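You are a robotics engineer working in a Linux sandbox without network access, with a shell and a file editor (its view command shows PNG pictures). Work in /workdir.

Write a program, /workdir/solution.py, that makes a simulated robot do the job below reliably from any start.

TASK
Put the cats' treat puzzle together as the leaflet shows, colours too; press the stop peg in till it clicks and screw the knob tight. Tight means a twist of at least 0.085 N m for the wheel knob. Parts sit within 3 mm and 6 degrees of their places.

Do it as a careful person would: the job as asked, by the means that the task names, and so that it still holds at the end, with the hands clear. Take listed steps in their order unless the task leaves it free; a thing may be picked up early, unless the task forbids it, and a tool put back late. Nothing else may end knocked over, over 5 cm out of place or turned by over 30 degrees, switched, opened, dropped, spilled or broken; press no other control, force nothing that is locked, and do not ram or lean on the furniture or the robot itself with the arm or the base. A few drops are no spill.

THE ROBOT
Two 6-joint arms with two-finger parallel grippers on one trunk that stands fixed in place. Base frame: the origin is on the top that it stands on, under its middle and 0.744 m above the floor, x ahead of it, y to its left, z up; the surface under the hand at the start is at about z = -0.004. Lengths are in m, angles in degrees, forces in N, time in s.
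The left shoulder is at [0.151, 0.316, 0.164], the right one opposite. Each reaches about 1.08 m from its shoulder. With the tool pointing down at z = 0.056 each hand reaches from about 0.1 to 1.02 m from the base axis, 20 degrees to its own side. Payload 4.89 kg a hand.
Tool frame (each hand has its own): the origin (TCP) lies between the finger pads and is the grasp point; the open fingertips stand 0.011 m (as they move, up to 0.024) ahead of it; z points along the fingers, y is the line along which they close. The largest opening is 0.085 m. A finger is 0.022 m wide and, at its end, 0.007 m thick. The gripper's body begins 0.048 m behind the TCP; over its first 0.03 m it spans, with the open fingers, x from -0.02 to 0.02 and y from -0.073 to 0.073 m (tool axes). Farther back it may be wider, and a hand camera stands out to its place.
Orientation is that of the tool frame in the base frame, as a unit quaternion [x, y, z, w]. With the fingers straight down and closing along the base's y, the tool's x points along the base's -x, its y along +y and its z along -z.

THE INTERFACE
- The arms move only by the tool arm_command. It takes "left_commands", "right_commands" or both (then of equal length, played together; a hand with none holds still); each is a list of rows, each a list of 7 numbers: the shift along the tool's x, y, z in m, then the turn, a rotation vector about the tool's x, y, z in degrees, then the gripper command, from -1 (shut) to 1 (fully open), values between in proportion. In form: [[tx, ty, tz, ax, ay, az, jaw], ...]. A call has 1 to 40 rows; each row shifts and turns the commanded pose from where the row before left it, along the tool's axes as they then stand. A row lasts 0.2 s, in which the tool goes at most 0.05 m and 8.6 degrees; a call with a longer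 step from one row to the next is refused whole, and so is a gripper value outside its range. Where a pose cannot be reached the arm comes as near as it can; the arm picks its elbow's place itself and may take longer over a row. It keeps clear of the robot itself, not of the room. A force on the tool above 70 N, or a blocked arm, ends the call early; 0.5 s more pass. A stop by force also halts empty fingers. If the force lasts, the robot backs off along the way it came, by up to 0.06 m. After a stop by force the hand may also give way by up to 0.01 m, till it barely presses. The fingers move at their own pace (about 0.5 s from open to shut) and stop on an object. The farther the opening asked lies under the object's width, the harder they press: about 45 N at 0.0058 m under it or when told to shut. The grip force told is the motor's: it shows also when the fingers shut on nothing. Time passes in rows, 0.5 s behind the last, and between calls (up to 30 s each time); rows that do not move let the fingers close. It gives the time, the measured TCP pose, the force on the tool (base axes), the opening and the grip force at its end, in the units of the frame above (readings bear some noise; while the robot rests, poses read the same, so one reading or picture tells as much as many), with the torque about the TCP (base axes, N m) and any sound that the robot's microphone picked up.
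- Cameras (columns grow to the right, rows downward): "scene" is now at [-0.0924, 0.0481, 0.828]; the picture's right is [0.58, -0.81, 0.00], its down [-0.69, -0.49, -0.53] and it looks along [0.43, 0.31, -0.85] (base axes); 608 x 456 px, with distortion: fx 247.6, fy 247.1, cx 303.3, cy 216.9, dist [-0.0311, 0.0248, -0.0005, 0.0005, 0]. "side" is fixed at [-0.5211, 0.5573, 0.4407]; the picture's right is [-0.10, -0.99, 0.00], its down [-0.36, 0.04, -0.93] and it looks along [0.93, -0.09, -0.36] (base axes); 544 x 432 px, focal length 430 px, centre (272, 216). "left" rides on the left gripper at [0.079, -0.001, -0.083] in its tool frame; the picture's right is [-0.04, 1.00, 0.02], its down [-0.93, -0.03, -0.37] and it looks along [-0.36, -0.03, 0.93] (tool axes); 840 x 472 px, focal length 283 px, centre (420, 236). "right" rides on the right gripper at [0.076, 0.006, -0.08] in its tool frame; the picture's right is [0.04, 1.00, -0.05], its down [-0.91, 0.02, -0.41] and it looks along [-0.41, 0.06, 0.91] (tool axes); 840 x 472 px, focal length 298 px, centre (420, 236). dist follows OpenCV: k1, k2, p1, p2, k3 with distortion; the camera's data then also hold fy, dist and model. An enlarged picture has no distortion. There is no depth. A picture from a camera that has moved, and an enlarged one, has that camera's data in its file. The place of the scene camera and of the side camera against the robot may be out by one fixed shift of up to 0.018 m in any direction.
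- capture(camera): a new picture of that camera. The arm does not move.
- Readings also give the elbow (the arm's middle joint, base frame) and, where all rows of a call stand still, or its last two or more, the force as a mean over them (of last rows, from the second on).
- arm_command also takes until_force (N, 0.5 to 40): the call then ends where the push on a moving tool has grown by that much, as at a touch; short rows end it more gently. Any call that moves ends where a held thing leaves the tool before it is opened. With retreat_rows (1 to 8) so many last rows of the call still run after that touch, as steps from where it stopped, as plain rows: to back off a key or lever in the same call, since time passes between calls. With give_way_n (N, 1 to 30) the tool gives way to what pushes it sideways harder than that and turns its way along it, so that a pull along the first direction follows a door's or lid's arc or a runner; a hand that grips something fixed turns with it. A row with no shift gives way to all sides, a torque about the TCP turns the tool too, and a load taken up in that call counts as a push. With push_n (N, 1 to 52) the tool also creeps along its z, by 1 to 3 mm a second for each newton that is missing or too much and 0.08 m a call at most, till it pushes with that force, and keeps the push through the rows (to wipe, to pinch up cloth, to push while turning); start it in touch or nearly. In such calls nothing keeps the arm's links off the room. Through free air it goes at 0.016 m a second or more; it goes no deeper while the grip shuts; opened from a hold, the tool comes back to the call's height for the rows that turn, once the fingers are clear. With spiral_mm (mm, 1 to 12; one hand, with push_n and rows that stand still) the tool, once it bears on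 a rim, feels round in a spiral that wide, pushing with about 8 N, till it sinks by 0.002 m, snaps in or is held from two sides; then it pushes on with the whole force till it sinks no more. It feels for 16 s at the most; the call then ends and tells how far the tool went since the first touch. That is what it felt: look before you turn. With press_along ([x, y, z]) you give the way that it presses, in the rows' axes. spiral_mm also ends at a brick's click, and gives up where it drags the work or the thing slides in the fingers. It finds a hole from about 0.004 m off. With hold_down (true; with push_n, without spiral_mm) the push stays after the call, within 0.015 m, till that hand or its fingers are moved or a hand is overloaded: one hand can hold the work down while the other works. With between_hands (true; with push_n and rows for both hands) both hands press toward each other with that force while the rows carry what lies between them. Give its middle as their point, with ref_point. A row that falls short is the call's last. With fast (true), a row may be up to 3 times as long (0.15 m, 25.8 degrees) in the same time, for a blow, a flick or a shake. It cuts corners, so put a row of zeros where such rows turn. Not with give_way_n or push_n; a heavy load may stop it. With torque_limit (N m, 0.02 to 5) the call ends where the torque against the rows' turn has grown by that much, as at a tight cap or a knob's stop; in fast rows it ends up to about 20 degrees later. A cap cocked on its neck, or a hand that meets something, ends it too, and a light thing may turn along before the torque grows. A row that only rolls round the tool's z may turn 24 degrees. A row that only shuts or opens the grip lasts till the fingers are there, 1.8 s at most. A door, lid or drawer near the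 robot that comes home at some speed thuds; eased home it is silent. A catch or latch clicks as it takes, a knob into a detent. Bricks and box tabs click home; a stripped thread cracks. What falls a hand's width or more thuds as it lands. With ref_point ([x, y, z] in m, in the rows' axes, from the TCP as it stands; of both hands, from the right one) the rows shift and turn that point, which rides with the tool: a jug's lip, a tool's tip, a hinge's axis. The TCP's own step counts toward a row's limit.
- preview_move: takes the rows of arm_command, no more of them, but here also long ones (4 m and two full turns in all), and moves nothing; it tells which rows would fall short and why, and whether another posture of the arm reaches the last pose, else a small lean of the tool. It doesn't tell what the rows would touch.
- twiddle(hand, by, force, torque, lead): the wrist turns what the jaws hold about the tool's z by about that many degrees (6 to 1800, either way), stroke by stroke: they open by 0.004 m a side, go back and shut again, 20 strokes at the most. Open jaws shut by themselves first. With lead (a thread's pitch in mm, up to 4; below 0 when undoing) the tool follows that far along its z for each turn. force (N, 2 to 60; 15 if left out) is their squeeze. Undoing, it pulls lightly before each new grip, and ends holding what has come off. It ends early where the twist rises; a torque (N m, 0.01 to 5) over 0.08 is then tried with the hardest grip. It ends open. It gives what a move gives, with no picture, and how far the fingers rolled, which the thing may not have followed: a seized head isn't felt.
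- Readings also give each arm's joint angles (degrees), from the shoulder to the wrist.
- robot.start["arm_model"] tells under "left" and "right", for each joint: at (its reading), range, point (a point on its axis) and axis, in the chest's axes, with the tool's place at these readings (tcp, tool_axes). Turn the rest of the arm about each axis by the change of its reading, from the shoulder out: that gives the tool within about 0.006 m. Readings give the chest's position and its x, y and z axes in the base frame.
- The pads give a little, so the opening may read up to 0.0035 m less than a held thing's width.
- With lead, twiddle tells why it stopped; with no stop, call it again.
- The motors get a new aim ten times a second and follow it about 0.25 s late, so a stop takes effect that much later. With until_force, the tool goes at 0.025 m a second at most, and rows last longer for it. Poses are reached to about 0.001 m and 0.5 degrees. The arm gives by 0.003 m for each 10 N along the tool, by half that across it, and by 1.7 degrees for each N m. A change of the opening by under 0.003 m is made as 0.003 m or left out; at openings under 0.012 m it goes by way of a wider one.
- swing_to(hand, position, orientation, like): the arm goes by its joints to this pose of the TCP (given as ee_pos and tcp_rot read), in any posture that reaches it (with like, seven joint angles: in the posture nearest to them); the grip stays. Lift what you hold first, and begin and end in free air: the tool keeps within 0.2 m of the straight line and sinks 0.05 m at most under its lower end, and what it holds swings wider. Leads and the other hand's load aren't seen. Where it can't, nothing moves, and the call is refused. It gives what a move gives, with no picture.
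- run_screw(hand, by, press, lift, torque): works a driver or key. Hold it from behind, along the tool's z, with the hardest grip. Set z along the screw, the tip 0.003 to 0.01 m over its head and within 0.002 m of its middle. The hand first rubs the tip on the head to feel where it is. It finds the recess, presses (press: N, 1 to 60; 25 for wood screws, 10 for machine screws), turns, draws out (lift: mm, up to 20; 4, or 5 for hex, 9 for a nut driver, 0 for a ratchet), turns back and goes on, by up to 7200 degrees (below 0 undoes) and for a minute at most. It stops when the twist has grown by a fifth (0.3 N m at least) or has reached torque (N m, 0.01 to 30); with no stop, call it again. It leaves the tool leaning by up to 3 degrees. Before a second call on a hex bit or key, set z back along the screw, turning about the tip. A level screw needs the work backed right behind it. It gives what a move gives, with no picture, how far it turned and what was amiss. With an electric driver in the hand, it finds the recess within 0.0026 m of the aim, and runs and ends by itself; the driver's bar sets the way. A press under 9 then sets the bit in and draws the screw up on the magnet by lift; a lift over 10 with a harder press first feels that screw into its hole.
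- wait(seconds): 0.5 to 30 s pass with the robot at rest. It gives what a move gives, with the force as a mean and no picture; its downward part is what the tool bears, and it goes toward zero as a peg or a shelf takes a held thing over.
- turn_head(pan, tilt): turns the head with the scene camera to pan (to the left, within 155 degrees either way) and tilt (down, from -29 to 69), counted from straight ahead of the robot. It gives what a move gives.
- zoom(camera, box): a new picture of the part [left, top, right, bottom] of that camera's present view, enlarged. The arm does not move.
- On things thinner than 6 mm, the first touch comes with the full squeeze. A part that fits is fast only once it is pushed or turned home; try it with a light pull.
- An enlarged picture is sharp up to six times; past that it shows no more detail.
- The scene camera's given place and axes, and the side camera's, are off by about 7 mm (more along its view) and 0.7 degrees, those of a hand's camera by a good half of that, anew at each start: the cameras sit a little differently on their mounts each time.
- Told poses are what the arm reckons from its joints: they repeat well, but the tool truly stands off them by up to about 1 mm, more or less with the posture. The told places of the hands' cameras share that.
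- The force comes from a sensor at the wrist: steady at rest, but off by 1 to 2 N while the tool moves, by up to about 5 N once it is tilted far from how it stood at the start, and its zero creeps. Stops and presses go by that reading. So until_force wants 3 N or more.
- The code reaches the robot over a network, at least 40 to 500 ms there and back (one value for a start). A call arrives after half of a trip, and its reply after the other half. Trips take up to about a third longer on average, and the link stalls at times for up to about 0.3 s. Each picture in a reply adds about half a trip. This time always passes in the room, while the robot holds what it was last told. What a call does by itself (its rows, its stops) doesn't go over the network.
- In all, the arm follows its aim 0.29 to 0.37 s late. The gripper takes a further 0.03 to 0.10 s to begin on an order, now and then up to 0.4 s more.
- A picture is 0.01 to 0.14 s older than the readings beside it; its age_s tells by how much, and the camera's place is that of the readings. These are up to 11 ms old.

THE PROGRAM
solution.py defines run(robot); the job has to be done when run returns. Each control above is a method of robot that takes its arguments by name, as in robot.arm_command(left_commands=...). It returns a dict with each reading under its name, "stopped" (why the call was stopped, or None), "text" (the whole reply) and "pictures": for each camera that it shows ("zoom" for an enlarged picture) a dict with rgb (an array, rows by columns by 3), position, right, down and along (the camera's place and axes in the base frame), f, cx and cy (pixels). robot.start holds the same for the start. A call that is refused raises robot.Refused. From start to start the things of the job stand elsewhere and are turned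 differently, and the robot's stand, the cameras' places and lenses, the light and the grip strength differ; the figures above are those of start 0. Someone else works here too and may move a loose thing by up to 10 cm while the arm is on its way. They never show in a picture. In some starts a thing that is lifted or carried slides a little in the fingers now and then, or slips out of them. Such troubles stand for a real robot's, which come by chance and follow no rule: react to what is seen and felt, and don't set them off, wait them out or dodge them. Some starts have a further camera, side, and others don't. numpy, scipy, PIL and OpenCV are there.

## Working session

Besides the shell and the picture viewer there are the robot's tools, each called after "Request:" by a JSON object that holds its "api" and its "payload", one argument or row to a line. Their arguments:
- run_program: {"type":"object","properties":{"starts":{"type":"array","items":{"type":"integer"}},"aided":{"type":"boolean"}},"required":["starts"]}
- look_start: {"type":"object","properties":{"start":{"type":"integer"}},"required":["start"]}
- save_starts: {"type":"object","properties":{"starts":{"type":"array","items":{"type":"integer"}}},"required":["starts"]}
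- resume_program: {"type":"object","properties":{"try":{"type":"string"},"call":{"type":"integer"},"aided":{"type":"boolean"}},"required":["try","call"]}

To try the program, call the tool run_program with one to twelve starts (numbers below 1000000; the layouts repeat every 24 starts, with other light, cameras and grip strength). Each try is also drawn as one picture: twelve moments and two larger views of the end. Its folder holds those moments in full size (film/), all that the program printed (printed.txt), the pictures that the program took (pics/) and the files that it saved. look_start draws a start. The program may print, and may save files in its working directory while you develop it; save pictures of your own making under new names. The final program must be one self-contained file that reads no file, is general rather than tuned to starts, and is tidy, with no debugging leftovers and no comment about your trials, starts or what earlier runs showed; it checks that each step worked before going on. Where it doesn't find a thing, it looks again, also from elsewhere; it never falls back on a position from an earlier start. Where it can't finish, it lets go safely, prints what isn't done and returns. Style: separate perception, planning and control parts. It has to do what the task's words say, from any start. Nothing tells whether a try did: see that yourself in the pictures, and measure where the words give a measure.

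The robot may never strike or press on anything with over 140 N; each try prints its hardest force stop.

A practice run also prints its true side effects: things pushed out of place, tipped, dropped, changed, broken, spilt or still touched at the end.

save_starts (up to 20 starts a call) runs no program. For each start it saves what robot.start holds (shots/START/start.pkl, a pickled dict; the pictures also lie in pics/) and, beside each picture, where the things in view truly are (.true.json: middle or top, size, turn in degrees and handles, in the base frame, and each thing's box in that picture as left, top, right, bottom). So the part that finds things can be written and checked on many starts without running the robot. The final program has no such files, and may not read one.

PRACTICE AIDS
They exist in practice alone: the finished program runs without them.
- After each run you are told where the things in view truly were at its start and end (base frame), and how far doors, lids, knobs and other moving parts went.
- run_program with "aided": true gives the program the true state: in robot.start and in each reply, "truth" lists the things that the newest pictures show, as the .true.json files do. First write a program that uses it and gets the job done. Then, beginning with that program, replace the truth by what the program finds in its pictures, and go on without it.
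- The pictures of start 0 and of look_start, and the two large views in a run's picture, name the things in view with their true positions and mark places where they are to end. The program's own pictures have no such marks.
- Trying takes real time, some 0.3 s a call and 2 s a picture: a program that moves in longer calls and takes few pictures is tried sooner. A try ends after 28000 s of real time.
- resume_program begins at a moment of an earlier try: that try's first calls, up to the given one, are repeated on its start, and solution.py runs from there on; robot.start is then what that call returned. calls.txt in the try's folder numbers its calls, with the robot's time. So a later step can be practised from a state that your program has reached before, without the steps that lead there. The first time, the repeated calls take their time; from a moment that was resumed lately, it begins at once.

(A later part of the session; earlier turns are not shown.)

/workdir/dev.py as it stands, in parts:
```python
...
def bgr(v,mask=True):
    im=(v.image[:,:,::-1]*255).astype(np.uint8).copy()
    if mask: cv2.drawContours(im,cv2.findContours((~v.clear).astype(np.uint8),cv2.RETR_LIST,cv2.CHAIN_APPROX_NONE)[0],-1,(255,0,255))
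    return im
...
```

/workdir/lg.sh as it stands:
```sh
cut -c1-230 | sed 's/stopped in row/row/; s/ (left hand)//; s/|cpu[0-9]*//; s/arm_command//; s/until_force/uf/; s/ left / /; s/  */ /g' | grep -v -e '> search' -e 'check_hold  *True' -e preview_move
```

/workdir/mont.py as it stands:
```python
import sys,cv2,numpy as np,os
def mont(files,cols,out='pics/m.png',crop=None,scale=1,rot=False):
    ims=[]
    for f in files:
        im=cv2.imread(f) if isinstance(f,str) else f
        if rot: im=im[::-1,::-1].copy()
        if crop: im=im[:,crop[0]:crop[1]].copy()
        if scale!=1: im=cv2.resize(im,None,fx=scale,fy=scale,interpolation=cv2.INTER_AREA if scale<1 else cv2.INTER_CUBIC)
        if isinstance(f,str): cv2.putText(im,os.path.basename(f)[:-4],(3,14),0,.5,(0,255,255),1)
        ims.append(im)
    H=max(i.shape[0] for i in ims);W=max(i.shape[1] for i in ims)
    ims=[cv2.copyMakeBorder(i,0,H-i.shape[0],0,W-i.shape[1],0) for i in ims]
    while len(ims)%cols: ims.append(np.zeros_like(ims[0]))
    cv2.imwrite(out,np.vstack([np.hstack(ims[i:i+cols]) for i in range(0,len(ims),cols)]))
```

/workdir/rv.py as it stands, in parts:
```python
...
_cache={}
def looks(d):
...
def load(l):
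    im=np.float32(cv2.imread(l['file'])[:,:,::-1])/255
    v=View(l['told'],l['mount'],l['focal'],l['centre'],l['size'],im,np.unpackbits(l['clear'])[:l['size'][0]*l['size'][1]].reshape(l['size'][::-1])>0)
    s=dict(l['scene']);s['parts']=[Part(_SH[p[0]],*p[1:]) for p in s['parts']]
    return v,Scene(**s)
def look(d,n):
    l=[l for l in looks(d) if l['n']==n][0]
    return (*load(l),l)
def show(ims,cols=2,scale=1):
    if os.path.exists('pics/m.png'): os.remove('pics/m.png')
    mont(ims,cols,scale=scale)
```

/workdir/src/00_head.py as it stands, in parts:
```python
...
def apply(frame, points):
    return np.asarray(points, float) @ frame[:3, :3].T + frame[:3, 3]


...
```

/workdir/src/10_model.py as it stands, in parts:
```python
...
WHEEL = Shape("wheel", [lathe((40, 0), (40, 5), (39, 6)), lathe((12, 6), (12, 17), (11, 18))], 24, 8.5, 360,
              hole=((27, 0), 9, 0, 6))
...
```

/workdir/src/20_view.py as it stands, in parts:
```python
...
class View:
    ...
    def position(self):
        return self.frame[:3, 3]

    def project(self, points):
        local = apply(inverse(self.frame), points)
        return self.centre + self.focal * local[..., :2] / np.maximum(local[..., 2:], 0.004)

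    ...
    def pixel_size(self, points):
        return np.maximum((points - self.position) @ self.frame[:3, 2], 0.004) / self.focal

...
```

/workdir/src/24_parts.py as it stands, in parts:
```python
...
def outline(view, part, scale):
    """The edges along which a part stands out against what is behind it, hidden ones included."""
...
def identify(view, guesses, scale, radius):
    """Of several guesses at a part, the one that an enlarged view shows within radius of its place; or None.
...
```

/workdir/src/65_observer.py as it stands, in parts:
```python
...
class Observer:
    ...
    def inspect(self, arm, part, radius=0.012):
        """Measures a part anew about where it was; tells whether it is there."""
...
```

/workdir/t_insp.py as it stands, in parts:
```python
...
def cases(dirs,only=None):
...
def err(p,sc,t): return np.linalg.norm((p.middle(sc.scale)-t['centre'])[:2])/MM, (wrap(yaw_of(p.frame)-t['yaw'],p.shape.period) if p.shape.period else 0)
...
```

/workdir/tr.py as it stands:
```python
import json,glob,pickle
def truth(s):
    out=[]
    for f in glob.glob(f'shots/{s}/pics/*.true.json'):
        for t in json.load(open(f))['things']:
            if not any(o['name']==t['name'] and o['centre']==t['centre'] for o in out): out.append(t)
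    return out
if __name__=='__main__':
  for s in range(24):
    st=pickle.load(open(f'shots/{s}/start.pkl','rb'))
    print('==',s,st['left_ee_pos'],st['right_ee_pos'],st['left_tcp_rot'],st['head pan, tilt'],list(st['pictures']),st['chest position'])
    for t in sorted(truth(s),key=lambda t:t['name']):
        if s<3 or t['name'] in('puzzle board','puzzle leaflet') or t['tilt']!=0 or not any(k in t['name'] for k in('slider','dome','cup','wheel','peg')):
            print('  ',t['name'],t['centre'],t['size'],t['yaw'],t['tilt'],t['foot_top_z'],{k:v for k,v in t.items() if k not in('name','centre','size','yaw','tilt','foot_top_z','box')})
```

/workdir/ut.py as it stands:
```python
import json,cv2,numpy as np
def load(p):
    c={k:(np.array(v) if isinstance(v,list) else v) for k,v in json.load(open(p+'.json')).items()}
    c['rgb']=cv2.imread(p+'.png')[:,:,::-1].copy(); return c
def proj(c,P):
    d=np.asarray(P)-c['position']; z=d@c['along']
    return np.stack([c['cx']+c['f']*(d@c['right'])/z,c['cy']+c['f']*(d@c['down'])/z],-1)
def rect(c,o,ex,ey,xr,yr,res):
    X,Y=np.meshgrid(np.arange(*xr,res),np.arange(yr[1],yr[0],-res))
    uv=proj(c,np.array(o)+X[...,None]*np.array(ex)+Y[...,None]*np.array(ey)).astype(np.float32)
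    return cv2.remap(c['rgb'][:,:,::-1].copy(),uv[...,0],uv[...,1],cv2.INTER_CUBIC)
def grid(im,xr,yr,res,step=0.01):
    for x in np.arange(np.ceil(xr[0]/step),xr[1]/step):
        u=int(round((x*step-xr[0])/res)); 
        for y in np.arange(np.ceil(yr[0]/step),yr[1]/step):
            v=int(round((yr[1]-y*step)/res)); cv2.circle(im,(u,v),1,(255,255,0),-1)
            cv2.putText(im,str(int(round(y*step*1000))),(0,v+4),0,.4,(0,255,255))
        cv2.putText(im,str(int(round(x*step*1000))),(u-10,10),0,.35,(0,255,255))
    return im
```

```bash
cd /workdir && python3 - <<'E'
import glob,re
for d in sorted(glob.glob('runs/03[358]_*')):
    t=open(d+'/log.txt').read()
    i=t.find('> complete green wheel');j=t.find('> complete black knob')
    s=t[i:j]
    print(d[5:], ' '.join(m for m in re.findall(r'(?:inspect.*?|fit) err \[.*?\] yaw (\S+) tilt \S+ sc \S+',s)),'| sc',' '.join(re.findall(r'(?:inspect.*?|fit) err \[.*?\] yaw \S+ tilt \S+ sc (\S+)',s)),'| seat',re.findall(r'check_seat.*\] (\S+)',s))
E
cat src/24*.py
```

```text
033_start56 0.4 0.6 0.5 -0.0 1.1 | sc 0.98 0.93 0.93 0.89 0.88 | seat ['0.1']
033_start60 -0.1 -0.3 0.5 0.6 0.5 | sc 0.97 0.99 0.96 0.97 0.93 | seat ['-0.0']
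033_start61 0.1 0.1 -0.0 0.4 0.6 | sc 0.99 1.00 0.97 0.99 0.97 | seat ['0.0']
033_start62 -0.3 -0.1 0.1 0.6 0.4 | sc 1.00 0.99 0.94 0.95 0.86 | seat ['-0.3']
033_start63 0.2 0.3 0.6 0.8 -0.0 | sc 0.97 0.92 0.95 0.95 0.88 | seat ['0.3']
033_start64 0.1 -0.2 -0.7 -0.7 0.5 | sc 0.95 0.99 0.97 0.95 0.85 | seat ['0.1']
033_start65 0.7 0.7 -0.2 -0.1 -0.0 | sc 0.97 0.95 0.99 0.99 0.90 | seat ['0.0']
033_start66 0.2 0.4 -0.5 0.5 0.2 | sc 0.96 0.98 0.95 0.96 0.91 | seat ['0.3']
033_start67 0.3 0.3 -0.6 -0.1 0.3 | sc 0.95 0.90 0.87 0.90 0.81 | seat ['0.4']
033_start68 0.3 0.4 0.5 0.1 0.4 | sc 0.92 0.97 0.88 0.92 0.88 | seat ['-0.4']
033_start69 0.1 -0.1 1.9 2.3 0.3 | sc 0.93 0.94 0.95 0.90 0.72 | seat ['-1.9']
033_start70 0.2 0.4 0.0 0.8 0.8 | sc 0.97 0.96 0.96 0.97 0.93 | seat ['0.2']
035_start71 0.3 -0.1 -0.4 -0.3 0.6 | sc 0.94 0.99 0.97 0.91 0.78 | seat ['0.7']
035_start72 0.1 0.2 -0.1 0.4 6.1 5.1 6.4 0.4 0.2 0.2 0.1 2.8 1.4 0.2 0.4 | sc 0.97 0.94 0.89 0.90 0.80 0.80 0.75 0.93 0.96 0.96 0.84 0.69 0.79 0.94 0.81 | seat ['2.1']
035_start73 0.0 0.0 0.2 0.3 0.5 | sc 0.97 0.99 0.95 0.97 0.92 | seat ['0.3']
035_start74 0.6 0.9 0.1 0.1 0.3 | sc 1.00 0.98 0.89 0.98 0.83 | seat ['-0.5']
035_start75 0.6 0.8 0.5 0.6 0.5 | sc 0.94 0.95 0.96 0.96 0.95 | seat ['0.1']
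035_start76 -0.3 -0.4 0.1 -0.2 -0.1 | sc 0.97 0.94 1.00 0.96 0.93 | seat ['-0.1']
035_start77 0.2 1.0 0.2 0.1 0.9 | sc 0.95 0.94 0.95 0.97 0.90 | seat ['0.3']
035_start78 -0.1 0.0 0.2 0.0 0.1 | sc 0.98 0.96 0.97 0.99 0.97 | seat ['0.1']
035_start79 0.4 0.3 0.2 0.3 0.1 -0.3 | sc 0.91 0.91 0.88 0.98 0.95 0.83 | seat ['-0.6']
035_start80 0.4 0.5 -0.4 0.2 -0.2 | sc 0.97 0.99 0.99 0.95 0.92 | seat ['0.0']
035_start81 0.5 0.7 -0.1 0.2 -0.4 | sc 0.95 0.99 0.99 0.99 0.97 | seat ['-0.4']
035_start82 0.2 -0.1 -0.4 -0.2 0.7 | sc 0.97 0.97 0.97 0.97 0.83 | seat ['0.3']
038_start30 -0.3 -0.3 0.3 0.2 0.0 | sc 0.98 0.97 0.99 0.99 0.97 | seat ['0.1']
038_start32 0.3 0.6 0.6 0.2 0.3 | sc 0.97 0.95 0.96 0.95 0.89 | seat ['0.2']
038_start49 0.0 0.1 0.2 0.7 0.3 | sc 0.97 0.97 0.98 0.97 0.97 | seat ['-0.1']
038_start52 -0.2 -0.2 -0.0 0.1 0.3 | sc 0.92 0.95 0.93 0.91 0.79 | seat ['0.3']
038_start53 0.1 0.2 0.2 0.2 5.9 | sc 0.97 0.99 0.96 0.97 0.82 | seat ['1.6']
038_start55 0.1 0.4 0.1 -0.0 -0.4 | sc 0.98 0.95 1.00 1.00 0.97 | seat ['-0.5']
038_start59 -0.1 -0.0 0.5 0.1 0.9 | sc 0.98 0.98 0.97 0.96 0.95 | seat ['-0.1']
038_start69 -0.0 -0.1 -0.1 -0.6 0.1 | sc 0.92 0.96 0.89 0.93 0.73 | seat ['-0.1']
038_start77 0.2 0.8 0.2 0.1 0.2 | sc 0.96 0.93 0.93 0.99 0.92 | seat ['0.0']
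038_start79 0.1 0.2 0.3 0.3 -0.0 | sc 0.90 0.87 0.98 0.94 0.82 | seat ['-0.4']
038_start81 0.5 0.6 -0.1 0.0 0.0 | sc 0.97 0.99 0.98 0.96 0.95 | seat ['0.1']
# ======================================================================================
# Perception: the loose parts
# ======================================================================================

ON_A_FLAT = np.array([5, 5, 0.3, 0.05, 0.05, 8])
TOPPLED = np.array([5, 5, 0.5, 2, 2, 8])
IN_A_FIRM_GRIP = np.array([0.5, 0.4, 0.5, 0.3, 0.5, 1])
IN_A_LOOSE_GRIP = np.array([3, 0.5, 3, 0.5, 6, 3])


def likeness(colour, top_only=False):
    """A measure that is higher on a part of this colour, or on its lit top, than on what lies round it."""
    if colour == "black":
        return darkness
    if colour == "steel":
        return whiteness
    return lambda rgb: chroma(rgb) @ np.float32(HUES[colour]) + (0.7 * brightness(rgb) if top_only else 0)


def outline(view, part, scale):
    """The edges along which a part stands out against what is behind it, hidden ones included."""
    hulls = []
    for solid in part.pieces(coloured=True):
        pixels = view.project(apply(part.frame, solid * scale))
        order = cv2.convexHull(np.float32(pixels), returnPoints=False)[:, 0]
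        order = np.r_[order, order[0]]
        hulls.append((solid[order], pixels[order], unit(np.diff(pixels[order], axis=0))[:, ::-1] * [1, -1]))
    spacing = part.shape.radius * scale / view.pixel_size(part.position) / 14
    rows = []
    for points, pixels, normals in hulls:
        along = np.r_[0, np.cumsum(np.linalg.norm(np.diff(pixels, axis=0), axis=1))]
        marks = np.arange(spacing / 2, along[-1], spacing)
        row = np.c_[np.stack([np.interp(marks, along, column) for column in np.c_[points, pixels].T], 1),
                    normals[np.searchsorted(along, marks) - 1]]
        for _, corners, outward in hulls:
            row = row[(row[:, 3:5] @ outward.T - (corners[1:] * outward).sum(1)).max(1) > -0.02 * spacing]
        rows.append(np.delete(row, [3, 4], axis=1))
    if part.shape.hole:
        rows.append(hole_outline(view, part, scale))
    rows = np.vstack(rows)
    return Edges(view, rows[:, :3], view.project(apply(part.frame, rows[:, :3] * scale)), rows[:, 3:])


def hole_outline(view, part, scale):
    """Rows of point and normal along the opening that a view has through a part's hole."""
    centre, radius, low, high = part.shape.hole
    eye = apply(inverse(part.frame), view.position) / scale
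    rows = []
    for near, far in ((high, low), (low, high)):
        edge = round_edge(centre, radius, near, 32)
        through = eye + (edge[:, :3] - eye) * (far - eye[2]) / (near - eye[2])
        edges = projected(view, part.frame, scale, edge[np.linalg.norm(through[:, :2] - centre, axis=1) < radius])
        rows.append(np.c_[edges.points, -edges.normals])
    return np.vstack(rows)


def share_shown(view, part, scale):
    return view.shows(outline(view, part, scale).pixels).mean()


def match_outline(view, guesses, scale, radius):
    """Of several guesses at one part, each shifted by up to radius, the one that fits the picture best."""
    centre = guesses[0].middle(scale)
    step = max(0.0008, radius / 16, view.pixel_size(centre) * 0.7)
    sigma = max(0.8, 0.8 * step / view.pixel_size(centre))
    looks = guesses[0].colour, guesses[0].in_track
    slopes = view.slopes(looks, likeness(*looks), sigma)
    ticks = np.arange(-int(radius / step), int(radius / step) + 1) * step
    shifts = np.array([(x, y, 0) for x in ticks for y in ticks if np.hypot(x, y) <= radius])
    offsets = view.project(centre + shifts) - view.project(centre)
    sums, counts = [], []
    for guess in guesses:
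        edges = outline(view, guess, scale)
        met = sample(slopes, edges.pixels + offsets[:, None])
        sums.append(-(met * edges.normals).sum((1, 2)))
        counts.append(np.maximum(met.any(-1).sum(1), 0.6 * len(edges)))
    scores = sums / np.max(counts, axis=0)
    best, shift = np.unravel_index(scores.argmax(), scores.shape)
    return replace(guesses[best], frame=shifted(guesses[best].frame, shifts[shift]), score=scores.max())


def fit_part(view, part, scale, spread, pivot=None, reaches=(0.002, 0.001, 0.0007)):
    """The part moved onto its edges in a view, scored by the share of them that is there.

    spread tells by how many mm and degrees it may be off along and about the axes of pivot.
    """
    pivot = pose(part.middle(scale)) if pivot is None else pivot
    rest, change = inverse(pivot) @ part.frame, np.zeros(6)
    pixel = view.pixel_size(part.middle(scale))
    for reach in reaches:
        edges = outline(view, part, scale)
        shown = edges.only(view.shows(edges.pixels))
        found = shown.snapped(likeness(part.colour, part.in_track), max(1.5, reach / pixel))

        def errors(change, found=found, width=max(0.4, reach / pixel / 5)):
            misses = found.misfit(pivot @ small_pose(change * spread) @ rest, scale)
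            return np.r_[0.5 * softened(misses, width), change]
        change = least_squares(errors, change, max_nfev=20).x
        part = replace(part, frame=pivot @ small_pose(change * spread) @ rest)
    agreeing = np.abs(found.misfit(part.frame, scale)) < max(0.7, 0.0005 / pixel)
    return replace(part, score=agreeing.sum() / max(len(shown), 0.4 * len(edges)))


def fit_in_hand(view, part, scale, tool):
    """A held part as a view shows it, and whether it still sits about as it was thought to in the fingers."""
    pivot = tool @ pose(Z * 0.018)
    firm = fit_part(view, part, scale, IN_A_FIRM_GRIP, pivot)
    loose = fit_part(view, part, scale, IN_A_LOOSE_GRIP, pivot, (0.006, 0.004, 0.002, 0.001, 0.0007))
    if firm.score > max(0.55, loose.score - 0.15):
        return firm, True
    return loose, loose.score > 0.75 and np.less(gap(loose.frame, part.frame), (0.005, 4)).all()


def turned(part, scale, yaw):
    """The part, turned about the vertical through its middle."""
    middle = part.middle(scale)
    return replace(part, frame=upright(middle, yaw) @ shifted(part.frame, -middle))


def turned_guesses(part, scale, step):
    return [turned(part, scale, yaw) for yaw in np.arange(0, max(part.period, step), step)]


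def bare_pixels(view, part, scale):
    """Mask of what a view shows of the pieces of a part that do not have its colour."""
    coloured = part.solids(scale, coloured=True)
    bare = view.cover(part.solids(scale)[:-len(coloured)]) & view.clear
    return bare if (view.position - part.position) @ part.frame[:3, 2] < 0 else bare & ~view.cover(coloured, 1)


def plausibility(view, part, scale):
    """A part's score, raised if it is upright, and if bare wood shows where it should."""
    wood = view.image[bare_pixels(view, part, scale)] if part.shape.bare else []
    evidence = np.clip(np.median(warmth(wood)) - 0.25, -0.15, 0.15) if len(wood) > 12 else 0.0
    return part.score + (2 * evidence if part.toppled else evidence + 0.08)


def has_its_colour(view, part, scale):
    solids = part.solids(scale, coloured=True)
    margin = max(1, int(0.0015 / view.pixel_size(part.position)))
    inside = view.image[view.cover(solids) & view.clear & ~bare_pixels(view, part, scale)]
    around = view.image[view.cover(solids, 3 * margin) & view.clear & ~view.cover(solids, margin)]
    if min(len(inside), len(around)) < 12:
        return False
    measure = likeness(part.colour)
    contrast = np.percentile(measure(inside), 90 if part.colour == "steel" else 75) - np.median(measure(around))
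    if part.colour in HUES:
        return hue_of(inside) == part.colour and contrast > 0.2
    return hue_of(inside, 0.55) is None and contrast > 0.1


def unobstructed(view, part, scene):
    """The view with all that stands between the camera and a part counted as unseen."""
    scale, middle = scene.scale, part.middle(scene.scale)
    solids = placed_solids([BOARD_SLAB] + BOARD_FITTINGS[:2], scene.board, scale) + [leaflet_solid(scene)]
    for other in scene.parts:
        if 0.008 < np.linalg.norm(other.middle(scale) - middle) < 0.13:
            solids += placed_solids(other.shape.solids, other.frame, scale)
    points = np.vstack(part.solids(scale))[::5] + Z * MM
    rays = points + unit(view.position - points) * np.arange(0.002, 0.1, 0.003)[:, None, None]

    def blocks(solid):
        inside = rays[((rays > solid.min(0)) & (rays < solid.max(0))).all(-1)]
        faces = ConvexHull(solid).equations
        return (inside @ faces[:, :3].T + faces[:, 3] < 0).all(1).any()
    return view.hiding([solid for solid in solids if blocks(solid)])


def landmarks(view, scene):
    """The edges that a view shows of the parts on the board, in the board's frame, each with its measure."""
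    scale, marks = scene.scale, []
    for part in scene.parts:
        if part.fitted and view.shows(view.project(part.middle(scale))):
            edges = outline(unobstructed(view, part, scene), part, scale)
            edges = edges.only(np.flatnonzero(edges.view.shows(edges.pixels))[::3])
            edges.points = apply(inverse(scene.board) @ part.frame, edges.points * scale) / scale
            marks.append((edges, likeness(part.colour, part.in_track)))
    return marks


def refit_board(view, scene, guess):
    """The pose of the board, with all that is on it, if a view shows it at or near a guess; else None."""
    motion = guess @ inverse(scene.board)
    scene = replace(scene, board=guess, parts=[replace(part, frame=motion @ part.frame) if part.fitted else part
                                               for part in scene.parts])
    scale, marks = scene.scale, landmarks(view, scene)
    bare = view.hiding([solid for part in scene.parts for solid in part.solids(scale)], 3)
    near = fit_board(bare, guess, scale, (0.002, 0.001, 0.001), (0.7, 0.7, 0.01, 0.5), marks)
    off = fit_board(bare, guess, scale, (0.006, 0.003, 0.001), (10, 10, 0.01, 10), marks)
    agreements = [board_agreement(bare, frame, scale, marks) for frame in (near, off)]
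    if max(agreements) < 0.55:
        return None
    return off if agreements[1] > agreements[0] + 0.05 else near


def follow_board(view, scene):
    """The board's pose in a new view, be it where it was or elsewhere; None if it is not seen."""
    board = refit_board(view, scene, scene.board)
    if board is None and (found := find_board([view], scene.table, [scene.scale])):
        board = refit_board(view, scene, shifted(found[0], Z * (scene.board - found[0])[2, 3]))
    return board


def identify(view, guesses, scale, radius):
    """Of several guesses at a part, the one that an enlarged view shows within radius of its place; or None.

    A part that is known to within a few mm is not taken to have turned.
    """
    step = 120 / guesses[0].shape.radius if radius > 0.005 else 360.0
    matches = [match_outline(view, turned_guesses(guess, scale, step), scale, radius) for guess in guesses]
    found = [fit_part(view, part, scale, TOPPLED if part.toppled else ON_A_FLAT) for part in guesses[:1] + matches]
    odds = [plausibility(view, part, scale) for part in found]
    best = found[np.argmax(odds)]
    identify.last = best  # DEV
    return best if min(best.score, max(odds)) > 0.6 and has_its_colour(view, best, scale) else None


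def is_bare(view, place):
    """Whether a view shows nothing but the table's top about a place."""
    pixels = view.project(place + np.vstack([ring(radius, 0) for radius in np.arange(0.004, 0.05, 0.004)]))
    colours = sample(blur(view.image, 1.5), pixels)[view.shows(pixels)]
    return (len(colours) > 0.5 * len(pixels) and np.percentile(np.abs(chroma(colours)), 99) < 0.3
            and np.ptp(np.percentile(brightness(colours), (2, 98))) < 0.8)


def blobs(view, scene, colour, on_board):
    """Yields the pixel, and the level of the flat under it, of each patch that stands out in a colour."""
    scale, level = scene.scale, scene.table + 0.012
    plan = view.as_plan(pose([*view.position[:2], level]), min(0.7, 1.6 * (view.position[2] - level)), 0.003)
    places = plan.on_level(np.dstack(np.indices(plan.size)[::-1]), level)
    pixels = view.project(places)
    beside = sample(np.float32(view.cover([apply(scene.board, BOARD_SLAB * scale)], 2)), pixels) == 0
    on_top = sample(np.float32(view.cover([apply(scene.board, BOARD_SLAB * [1, 1, 0] * scale)])), pixels) == 1
    for ground, height in ((plan.clear & beside & (scene.from_edge(places) > 0.01), scene.table),
                           (plan.clear & on_top & on_board, scene.board[2, 3])):
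        values = likeness(colour)(plan.image)
        if colour == "steel":
            values = cv2.morphologyEx(np.where(ground, values, values.min()), cv2.MORPH_CLOSE, disc(8))
        size = 2.0 if colour == "black" else 5.0
        response = (blur_within(values, ground, size) - blur_within(values, ground, 3 * size)) * ground
        yield from ((pixels[row, column], height) for row, column in peaks_of(response, 13, 8, 0.06))


def guesses_at(view, scale, pixel, level, shape, colour):
    """Yields a part in each way in which it can rest on a level, placed so that it is seen at a pixel."""
    for axis, angle in ((Z, 0), *shape.falls):
        part = Part(shape, colour, resting(shape, scale, 0 * Z, turn(axis, angle)))
        place = view.on_level(pixel, level + 0.85 * part.middle(scale)[2])
        yield replace(part, frame=shifted(part.frame, [*place[:2], level]))


def spot_parts(view, scene, colour, shapes, astray=False, expected=()):
    """For each spot in a wide view that may show a part of these shapes, the best guesses; the likeliest first.

    Parts stand upright on the table unless they have gone astray.
    """
    scale, spots = scene.scale, []
    view = view.hiding([leaflet_solid(scene)])
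    free = view.hiding([solid for part in scene.parts for solid in part.solids(scale)])
    groups = [(free, [guess for shape in shapes for guess in guesses_at(view, scale, pixel, level, shape, colour)
                      if astray or not guess.toppled])
              for pixel, level in blobs(free, scene, colour, astray)] + [(view, [part]) for part in expected]
    for seen, guesses in groups:
        found = [match_outline(seen, turned_guesses(guess, scale, 20), scale, 0.016) for guess in guesses]
        found = [replace(part, score=plausibility(seen, part, scale)) for part in found
                 if part.score > 0.36 and has_its_colour(seen, part, scale)]
        if found and max(part.score for part in found) > 0.46:
            spots.append(sorted(found, key=lambda part: -part.score))
    return sorted(spots, key=lambda guesses: -guesses[0].score)
```

```bash
cd /workdir && cat rv.py dev.py t_insp.py; cat src/61*.py
```

```text
from dev import *
_SH={s.name:s for s in (SLIDER,CUP,DOME,PEG,WHEEL,KNOB)}
_cache={}
def looks(d):
    d=d if d.startswith('runs') else 'runs/'+d
    if d not in _cache:
        L=pickle.load(open(d+'/looks.pkl','rb'))
        files=sorted([f for f in glob.glob(d+'/pics/*.png') if not os.path.basename(f).startswith('000_')],key=lambda f:int(os.path.basename(f).split('_')[0]))[2:]
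        for l,f in zip(L,files): l['file']=f
        if len(L)!=len(files): print('mismatch',len(L),len(files))
        _cache[d]=L
    return _cache[d]
def load(l):
    im=np.float32(cv2.imread(l['file'])[:,:,::-1])/255
    v=View(l['told'],l['mount'],l['focal'],l['centre'],l['size'],im,np.unpackbits(l['clear'])[:l['size'][0]*l['size'][1]].reshape(l['size'][::-1])>0)
    s=dict(l['scene']);s['parts']=[Part(_SH[p[0]],*p[1:]) for p in s['parts']]
    return v,Scene(**s)
def look(d,n):
    l=[l for l in looks(d) if l['n']==n][0]
    return (*load(l),l)
def show(ims,cols=2,scale=1):
    if os.path.exists('pics/m.png'): os.remove('pics/m.png')
    mont(ims,cols,scale=scale)
import glob,pickle,json,sys
for _f in sorted(glob.glob('/workdir/src/*.py')): exec(compile(open(_f).read(),_f,'exec'))
exec(open('/workdir/aid.py').read())
from tr import truth
np.set_printoptions(precision=3,suppress=True,linewidth=160)
def start(s): return pickle.load(open(f'/workdir/shots/{s}/start.pkl','rb'))
import ut,os
from mont import mont
class FakeLink:
    def __init__(s,st): s.readings=dict(st);s.pic=None
    def call(s,name,camera=None,box=None): return {'pictures':{camera:s.pic,'zoom':s.pic}}
def dataset(d):
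    """views of an x_data run: returns (true scene, camera, [(tag, view, readings)])"""
    meta=pickle.load(open(d+'/meta.pkl','rb'))
    files=[f[:-4] for f in sorted(glob.glob(d+'/pics/*.png')) if '000_' not in os.path.basename(f)]
    link=FakeLink(start(0));L=Arm(link,'left');R=Arm(link,'right');out=[];things={}
    for (tag,rd),f in zip(meta,files):
        if tag=='skip': continue
        link.readings.update(rd);link.pic=ut.load(f)
        for t in rd['truth']: things[t['name'],tuple(t['centre'])]=t
        if tag=='first': cam=HandCamera(L,R)
        out.append((tag,cam.look(),rd))
    for t in truth(int(d.split('start')[-1])%24):
        if t['name']=='puzzle leaflet' and not any(k[0]==t['name'] for k in things): things[t['name'],0]=t
    return true_scene(list(things.values())),cam,out
def bgr(v,mask=True):
    im=(v.image[:,:,::-1]*255).astype(np.uint8).copy()
    if mask: cv2.drawContours(im,cv2.findContours((~v.clear).astype(np.uint8),cv2.RETR_LIST,cv2.CHAIN_APPROX_NONE)[0],-1,(255,0,255))
    return im
def calset(d):
    sc,cam,V=dataset(d)
    m,b,s=pickle.load(open(d+'/cal.pkl','rb'));cam.mount[:]=m
    return sc,cam,V,b,s
def draw(im,v,p,s,col=(255,255,255)):
    e=outline(v,p,s)
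    for q in e.pixels: cv2.circle(im,tuple(np.clip(q*8,-9999,99999).astype(int).tolist()),7,col,-1,cv2.LINE_AA,3)
from rv import *
def cases(dirs,only=None):
    for d in dirs:
        names={int(m.group(1)):m.group(2) for m in re.finditer(r'\[(\d+)\|.*?\] +inspect (?:left|right) (.*?) (?:True|False)',open(d+'/log.txt').read())}
        for l in looks(d):
            if l['n'] not in names or 'inspect' not in l['by'] or (only and not any(o in names[l['n']] for o in only)): continue
            v,sc=load(l);c=np.array(v.size)/2
            p=min([p for p in sc.parts if p.name==names[l['n']]],key=lambda p:np.linalg.norm(v.project(p.middle(sc.scale))-c))
            by=[b for b in l['by'][:l['by'].index('inspect')] if b[0]!='<'][-1]
            rad={'take':0.012 if np.linalg.norm(l['tool'][:3,3]-p.middle(sc.scale))>0.06 else 0.004,'check_seat':0.008,'set_aside':0.016,'slide_home':0.012}.get(by,0.004)
            T=[t for t in l['truth'] if t['name'].endswith(p.shape.name.split()[-1]) and (p.colour in t['name'] or p.shape not in (SLIDER,DOME))]
            if not T: continue
            t=min(T,key=lambda t:np.linalg.norm(t['centre']-p.middle(sc.scale)))
            yield d[5:],l['n'],by,rad,unobstructed(v,p,sc),sc,p,t
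def err(p,sc,t): return np.linalg.norm((p.middle(sc.scale)-t['centre'])[:2])/MM, (wrap(yaw_of(p.frame)-t['yaw'],p.shape.period) if p.shape.period else 0)
DIRS=sorted(glob.glob('runs/01[89]_*'))
def finger_solids(opening):
    """Convex pieces, in the tool frame, that make up what a hand camera sees of its own fingers."""
    tip, half = fingertip(opening), opening / 2
    outlines = [(0.011, [(half, tip), (half + 0.008, tip), (half, tip - 0.038), (half + 0.008, tip - 0.038)]),
                (0.010, [(half + 0.007, tip - 0.004), (half + 0.016, tip - 0.022), (half + 0.017, tip - 0.040),
                         (half + 0.001, tip - 0.040)]),
                (0.015, [(half + 0.001, tip - 0.038), (half + 0.018, tip - 0.036), (half + 0.033, tip - 0.048),
                         (half + 0.030, tip - 0.060), (half + 0.001, tip - 0.050)]),
                (0.020, [(half + 0.001, tip - 0.041), (half + 0.008, tip - 0.037), (half + 0.015, tip - 0.043),
                         (0.006, -0.078), (0.021, -0.078)]),
                (0.015, [(half + 0.018, tip - 0.046), (half + 0.033, tip - 0.048), (0.072, -0.090),
                         (0.046, -0.090)])]
    return [np.array([(x, side * y, z) for x in (-width, width) for y, z in outline])
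            for width, outline in outlines for side in (-1, 1)]


def rod_solids(a, b, radius):
    stops = np.linspace(a, b, int(np.linalg.norm(np.subtract(b, a)) / 0.08) + 2)
    return [np.vstack([p + radius * BALL, q + radius * BALL]) for p, q in zip(stops, stops[1:])]


def camera_frame(picture):
    axes = np.stack([picture["right"], picture["down"], picture["along"]], 1)
    return pose(picture["position"], Rotation.from_matrix(axes).as_matrix())


class HandCamera:
    """Takes pictures with one hand's camera and knows where the robot hides the view."""

    def __init__(self, arm, other):
        self.arm, self.other = arm, other
        picture = arm.link.call("capture", camera=arm.name)["pictures"][arm.name]
        self.on_tool = inverse(arm.tool) @ camera_frame(picture)
        self.mount, self.calibrated = np.eye(4), False
        self.lens = self._lens(picture)

    @staticmethod
    def _lens(picture):
        return picture["f"], np.array([picture["cx"], picture["cy"]]) - 0.5, picture["rgb"].shape[1::-1]

    def _robot_solids(self, tool, opening):
        body = self.arm.body
        rods = MAST + body.rods(body.kinematics.solve(tool))[:6] + self.other.body.rods(self.other.angles)
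        solids = [solid for a, b, radius in rods for solid in rod_solids(a, b, radius)]
        solids += [apply(frame, np.sign(BALL) * (half + 0.005)) for frame, half in (body.plate, self.other.body.plate)]
        doubt = (0.001 if self.calibrated else 0.004) * np.vstack([np.eye(3), -np.eye(3)])
        return solids + [apply(tool, (solid[:, None] + doubt).reshape(-1, 3)) for solid in finger_solids(opening)]

    def foresee(self, tool, opening):
        """The view, without its image, that the camera would have at a tool pose."""
        return View(tool @ self.on_tool, self.mount, *self.lens).hiding(self._robot_solids(tool, opening))

    def look(self, at=None):
        """A new picture; if points are given, one enlarged about them."""
        arm = self.arm
        if at is None:
            picture = arm.link.call("capture", camera=arm.name)["pictures"][arm.name]
        else:
            whole = View(arm.tool @ self.on_tool, self.mount, *self.lens)
            pixels = whole.project(at)
            low = np.clip(pixels.min(0), 0, np.subtract(whole.size, 80))
            high = np.clip(pixels.max(0), low + 80, whole.size)
            picture = arm.link.call("zoom", camera=arm.name, box=np.r_[low, high].astype(int).tolist())
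            picture = picture["pictures"]["zoom"]
        view = View(camera_frame(picture), self.mount, *self._lens(picture), np.float32(picture["rgb"]) / 255)
        return view.hiding(self._robot_solids(arm.tool, arm.opening))
```

```bash
cd /workdir && awk '/> complete green wheel/,/check_seat green/' runs/035_start72/log.txt | sh lg.sh | cut -c1-170; python3 - <<'E'
from rv import *
ims=[]
for d,ns in (('038_start53',(433,438,439)),):
    for l in looks(d):
        if 428<l['n']<470 or l['n']>525:
            T={t['name']:t for t in l['truth'] or []}
            if 'treat wheel' in T: print(l['n'],l['by'][-3:],T['treat wheel']['yaw'],T['treat wheel']['centre'],T.get('puzzle board',{}).get('yaw'))
    for n in ns:
        v,sc,l=look(d,n);p=[p for p in sc.parts if p.shape is WHEEL][0]
        im=bgr(v)
        for q in outline(v,p,sc.scale).pixels: cv2.circle(im,tuple(q.astype(int).tolist()),1,(255,255,255),-1)
        ims.append(im)
show(ims,2)
E
```

```text
[403|612s] > complete green wheel
[403|612s] > take green wheel
[406|617s] approach green wheel tilt 0
[407|617s] inspect green wheel True err [-0. 0.46 0.49] yaw 0.1 tilt 0/0.0 sc 0.97
[410|622s] inspect green wheel True err [0.04 0.57 0.71] yaw 0.2 tilt 0/0.0 sc 0.94
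[413|627s] > insert green wheel
[416|630s] track_board green wheel True err [ 0.09 -0.01] 0.3 z -0.3
[417|630s] in hand: expected err [ 0.17 -0.26 0.31] yaw 0.2 tilt 0/0.3 sc 1.00 | fit err [ 0.38 -0.22 0.15] yaw -0.1 tilt 0/0.4 sc 0.89 True
[420|634s] track_board green wheel True err [0.12 0.14] 0.3 z -0.3
[421|634s] in hand: expected err [-0.34 0.34 0.55] yaw 0.5 tilt 0/0.2 sc 1.00 | fit err [-0.39 0.67 0.56] yaw 0.4 tilt 0/0.3 sc 0.90 True
[423|644s] lower short 0.1
[426|648s] track_board True err [ 0.05 -0.12] 0.3 z -0.3
[427|648s] inspect green wheel True err [ 0.41 -0.52 0.27] yaw 6.1 tilt 0/0.0 sc 0.80
[427|648s] !! SETBACK the green wheel sits off its place
[427|648s] > take green wheel
[430|653s] approach green wheel tilt 0
[431|653s] inspect green wheel True err [ 0.37 -0.46 0.22] yaw 5.1 tilt 0/0.0 sc 0.80
[434|658s] inspect green wheel True err [ 0.19 -0.54 0.52] yaw 6.4 tilt 0/0.0 sc 0.75
[438|665s] > insert green wheel
[441|666s] track_board green wheel True err [-0.08 -0.3 ] 0.2 z -0.3
[442|666s] in hand: expected err [-0.11 0.14 -0.18] yaw 6.3 tilt 0/0.1 sc 1.00 | fit err [-0.1 0.24 -0.44] yaw 0.4 tilt 0/0.3 sc 0.93 False
[442|666s] check_hold False grip 58.9 err [-0.1 0.24 -0.44] yaw 0.4 tilt 0/0.3 sc 1.00 open 0.0
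[442|666s] !! SETBACK the green wheel slid in the fingers
[442|666s] > set_aside 
[445|671s] in hand: expected err [0.22 0.23 0.06] yaw 0.4 tilt 1/0.8 sc 1.00 | fit err [0.21 0.17 0.21] yaw 0.2 tilt 1/0.7 sc 0.96 True
[450|682s] {'uf': 3.0} [0.4968, 0.2663, 0.029] F [1.0, -0.6, -0.1] open 0.0252 ['row 23: FORCE']
[453|686s] inspect green wheel True err [0.21 0.37 0.24] yaw 0.2 tilt 0/0.0 sc 0.96
[453|686s] > take green wheel
[456|690s] approach green wheel tilt 0
[457|690s] inspect green wheel True err [0.55 0.36 0.29] yaw 0.1 tilt 0/0.0 sc 0.84
[460|695s] inspect green wheel True err [0.7 0.1 0.4] yaw 2.8 tilt 0/0.0 sc 0.69
[463|700s] > insert green wheel
[466|704s] track_board green wheel True err [-0.06 -0.02] 0.3 z -0.3
[467|704s] in hand: expected err [ 0.34 -0.44 0.09] yaw 2.4 tilt 0/0.3 sc 1.00 | fit err [-0.04 -0.02 0.22] yaw 1.4 tilt 0/0.2 sc 0.79 True
[470|707s] track_board green wheel True err [0.08 0.12] 0.3 z -0.3
[471|707s] in hand: expected err [-0.67 0.6 -0.08] yaw 1.2 tilt 0/0.3 sc 1.00 | fit err [-0.34 0.53 -0.07] yaw 0.2 tilt 0/0.3 sc 0.94 True
[473|718s] {'uf': 4} [0.3714, 0.2916, 0.0562] F [0.5, -1.1, 0.1] open 0.0245 ['row 34: FORCE']
[473|718s] lower short 0.2
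[476|721s] track_board True err [0.11 0.02] 0.3 z -0.3
[477|721s] inspect green wheel True err [ 0.13 -0. 0.34] yaw 0.4 tilt 0/0.0 sc 0.81
[477|721s] check_seat green wheel off [-0.23 0.05 -0.15] 2.1
429 ['line_up', 'check_hold', 'close_up'] -133.0 [0.264, 0.167, 0.085] -133.0
432 ['insert', 'line_up', 'track_board'] -133.0 [0.264, 0.168, 0.067] -133.0
433 ['line_up', 'check_hold', 'close_up'] -133.0 [0.264, 0.168, 0.067] -133.0
438 ['carry_out', 'check_seat', 'track_board'] -137.0 [0.265, 0.167, 0.028] -133.0
439 ['check_seat', 'inspect', 'close_up'] -137.0 [0.265, 0.167, 0.028] -133.0
444 ['approach', 'calibrate', 'look_from'] -137.0 [0.265, 0.167, 0.028] -133.0
447 ['approach', 'calibrate', 'look_from'] -137.0 [0.265, 0.167, 0.028] -133.0
450 ['approach', 'calibrate', 'look_from'] -137.0 [0.265, 0.167, 0.028] -133.0
453 ['approach', 'calibrate', 'look_from'] -137.0 [0.265, 0.167, 0.028] -133.0
456 ['approach', 'calibrate', 'look_from'] -137.0 [0.265, 0.167, 0.028] -133.0
460 ['approach', 'calibrate', 'look_from'] -137.0 [0.265, 0.167, 0.028] -133.0
465 ['take', 'inspect', 'close_up'] -137.0 [0.265, 0.167, 0.028] -133.0
468 ['take', 'inspect', 'close_up'] -137.0 [0.265, 0.167, 0.028] -133.0
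528 ['carry_out', 'check_seat', 'track_board'] -140.0 [0.258, 0.17, 0.028] -135.0
529 ['check_seat', 'inspect', 'close_up'] -140.0 [0.258, 0.17, 0.028] -135.0
532 ['assemble', 'disturbed', 'look_from'] -140.0 [0.258, 0.17, 0.028] -135.0
533 ['assemble', 'disturbed', 'track_board'] -140.0 [0.258, 0.17, 0.028] -135.0
534 ['disturbed', 'inspect', 'close_up'] -140.0 [0.258, 0.17, 0.028] -135.0
535 ['disturbed', 'inspect', 'close_up'] -140.0 [0.258, 0.17, 0.028] -135.0
536 ['disturbed', 'inspect', 'close_up'] -140.0 [0.258, 0.17, 0.028] -135.0
537 ['disturbed', 'inspect', 'close_up'] -140.0 [0.258, 0.17, 0.028] -135.0
538 ['disturbed', 'inspect', 'close_up'] -140.0 [0.258, 0.17, 0.028] -135.0
539 ['disturbed', 'inspect', 'close_up'] -140.0 [0.258, 0.17, 0.028] -135.0
```

View /workdir/pics/m.png

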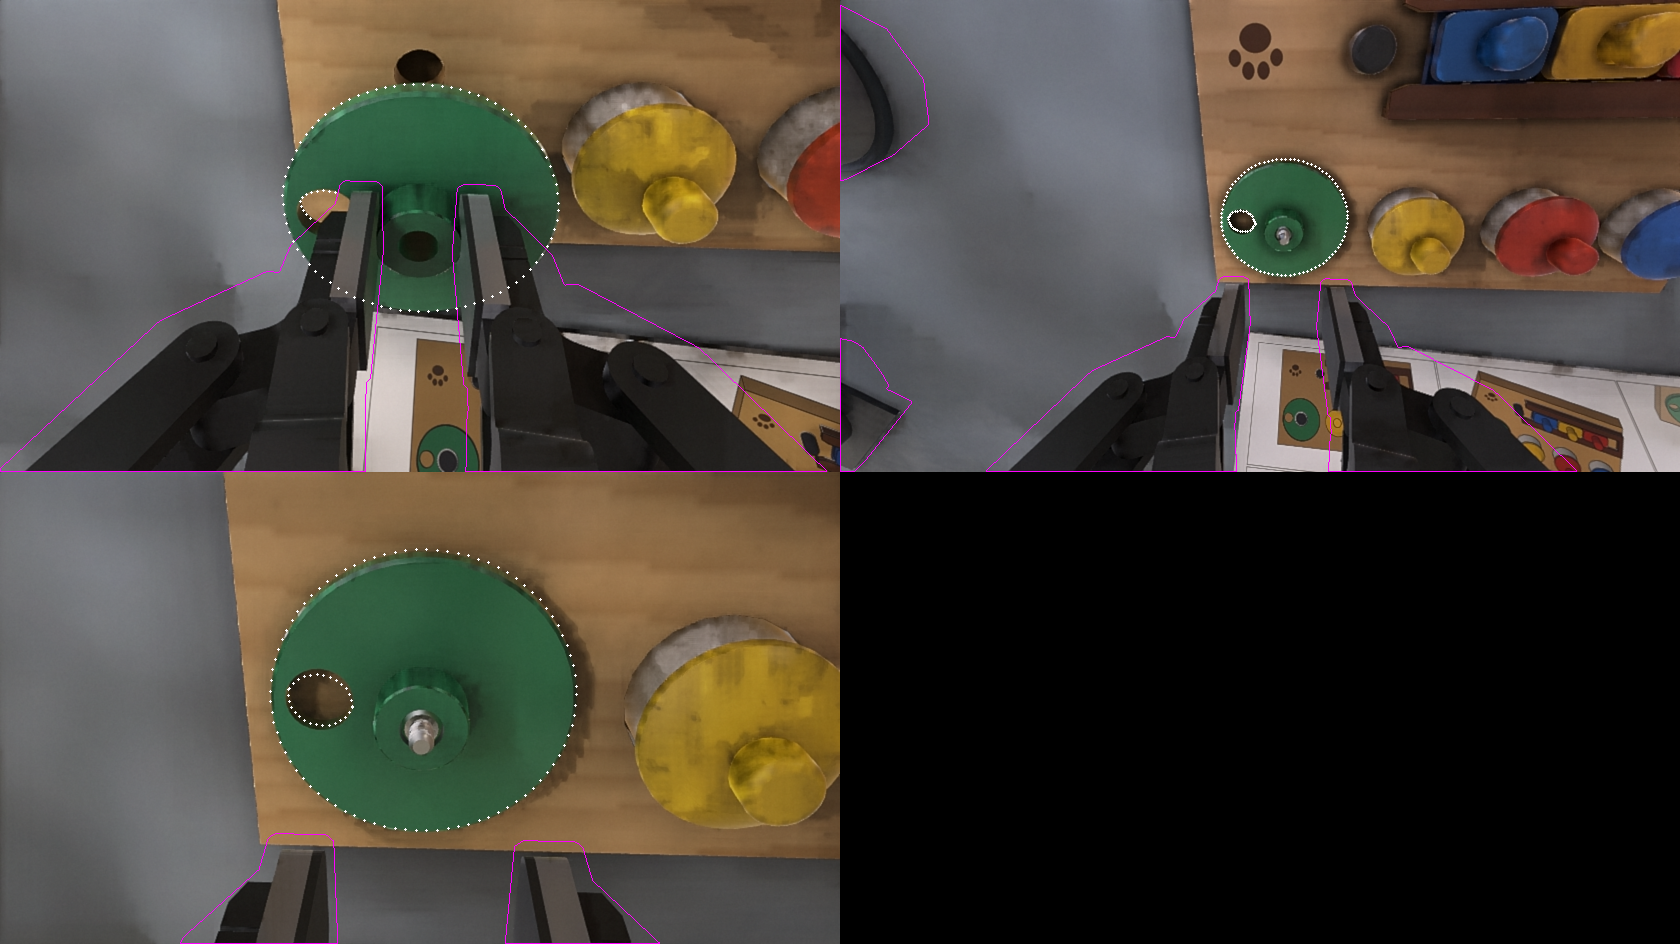

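```bash
cd /workdir && cat > t_wheel.py <<'E'
from t_insp import *
import pickle as pk
if not os.path.exists('/tmp/wheel.pkl') or len(sys.argv)>1:
    C=[]
    for d in sorted(glob.glob('runs/0[23]*')):
        if not os.path.exists(d+'/looks.pkl') or not os.path.isdir(d+'/pics'): continue
        try:
            for c in cases([d],['wheel']):
                C.append((d[5:],c[1],c[2],c[3]))
        except Exception as e: pass
        rv_cache=sys.modules['rv']._cache; rv_cache.clear()
    pk.dump(C,open('/tmp/wheel.pkl','wb'))
C=pk.load(open('/tmp/wheel.pkl','rb'))
def wheel_cases():
    for d in sorted({c[0] for c in C}):
        yield from cases(['runs/'+d],['wheel'])
        sys.modules['rv']._cache.clear()
E
python3 - <<'E'
from t_wheel import *
print(len(C),len({c[0] for c in C}))
ims=[]
for d,n,by,rad,v,sc,p,t in wheel_cases():
    if p.position[2]<sc.table+0.01: continue
    r=identify(v,[p],sc.scale,rad);q=identify.last
    e=err(q,sc,t)[1]
    c=v.project(apply(q.frame,np.array([27,0,6])*sc.scale));h=0.016/v.pixel_size(q.position)
    M=np.array([[70/h,0,70-c[0]*70/h],[0,70/h,70-c[1]*70/h]])
    im=cv2.warpAffine(bgr(v),M,(140,140))
    cv2.putText(im,'%s %.1f'%(d.replace('_start','/')[1:],e),(2,12),0,0.4,(255,255,255))
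    ims.append(im)
print(len(ims))
show(ims[-72:],12)
E
```

```text
211 67
70
```

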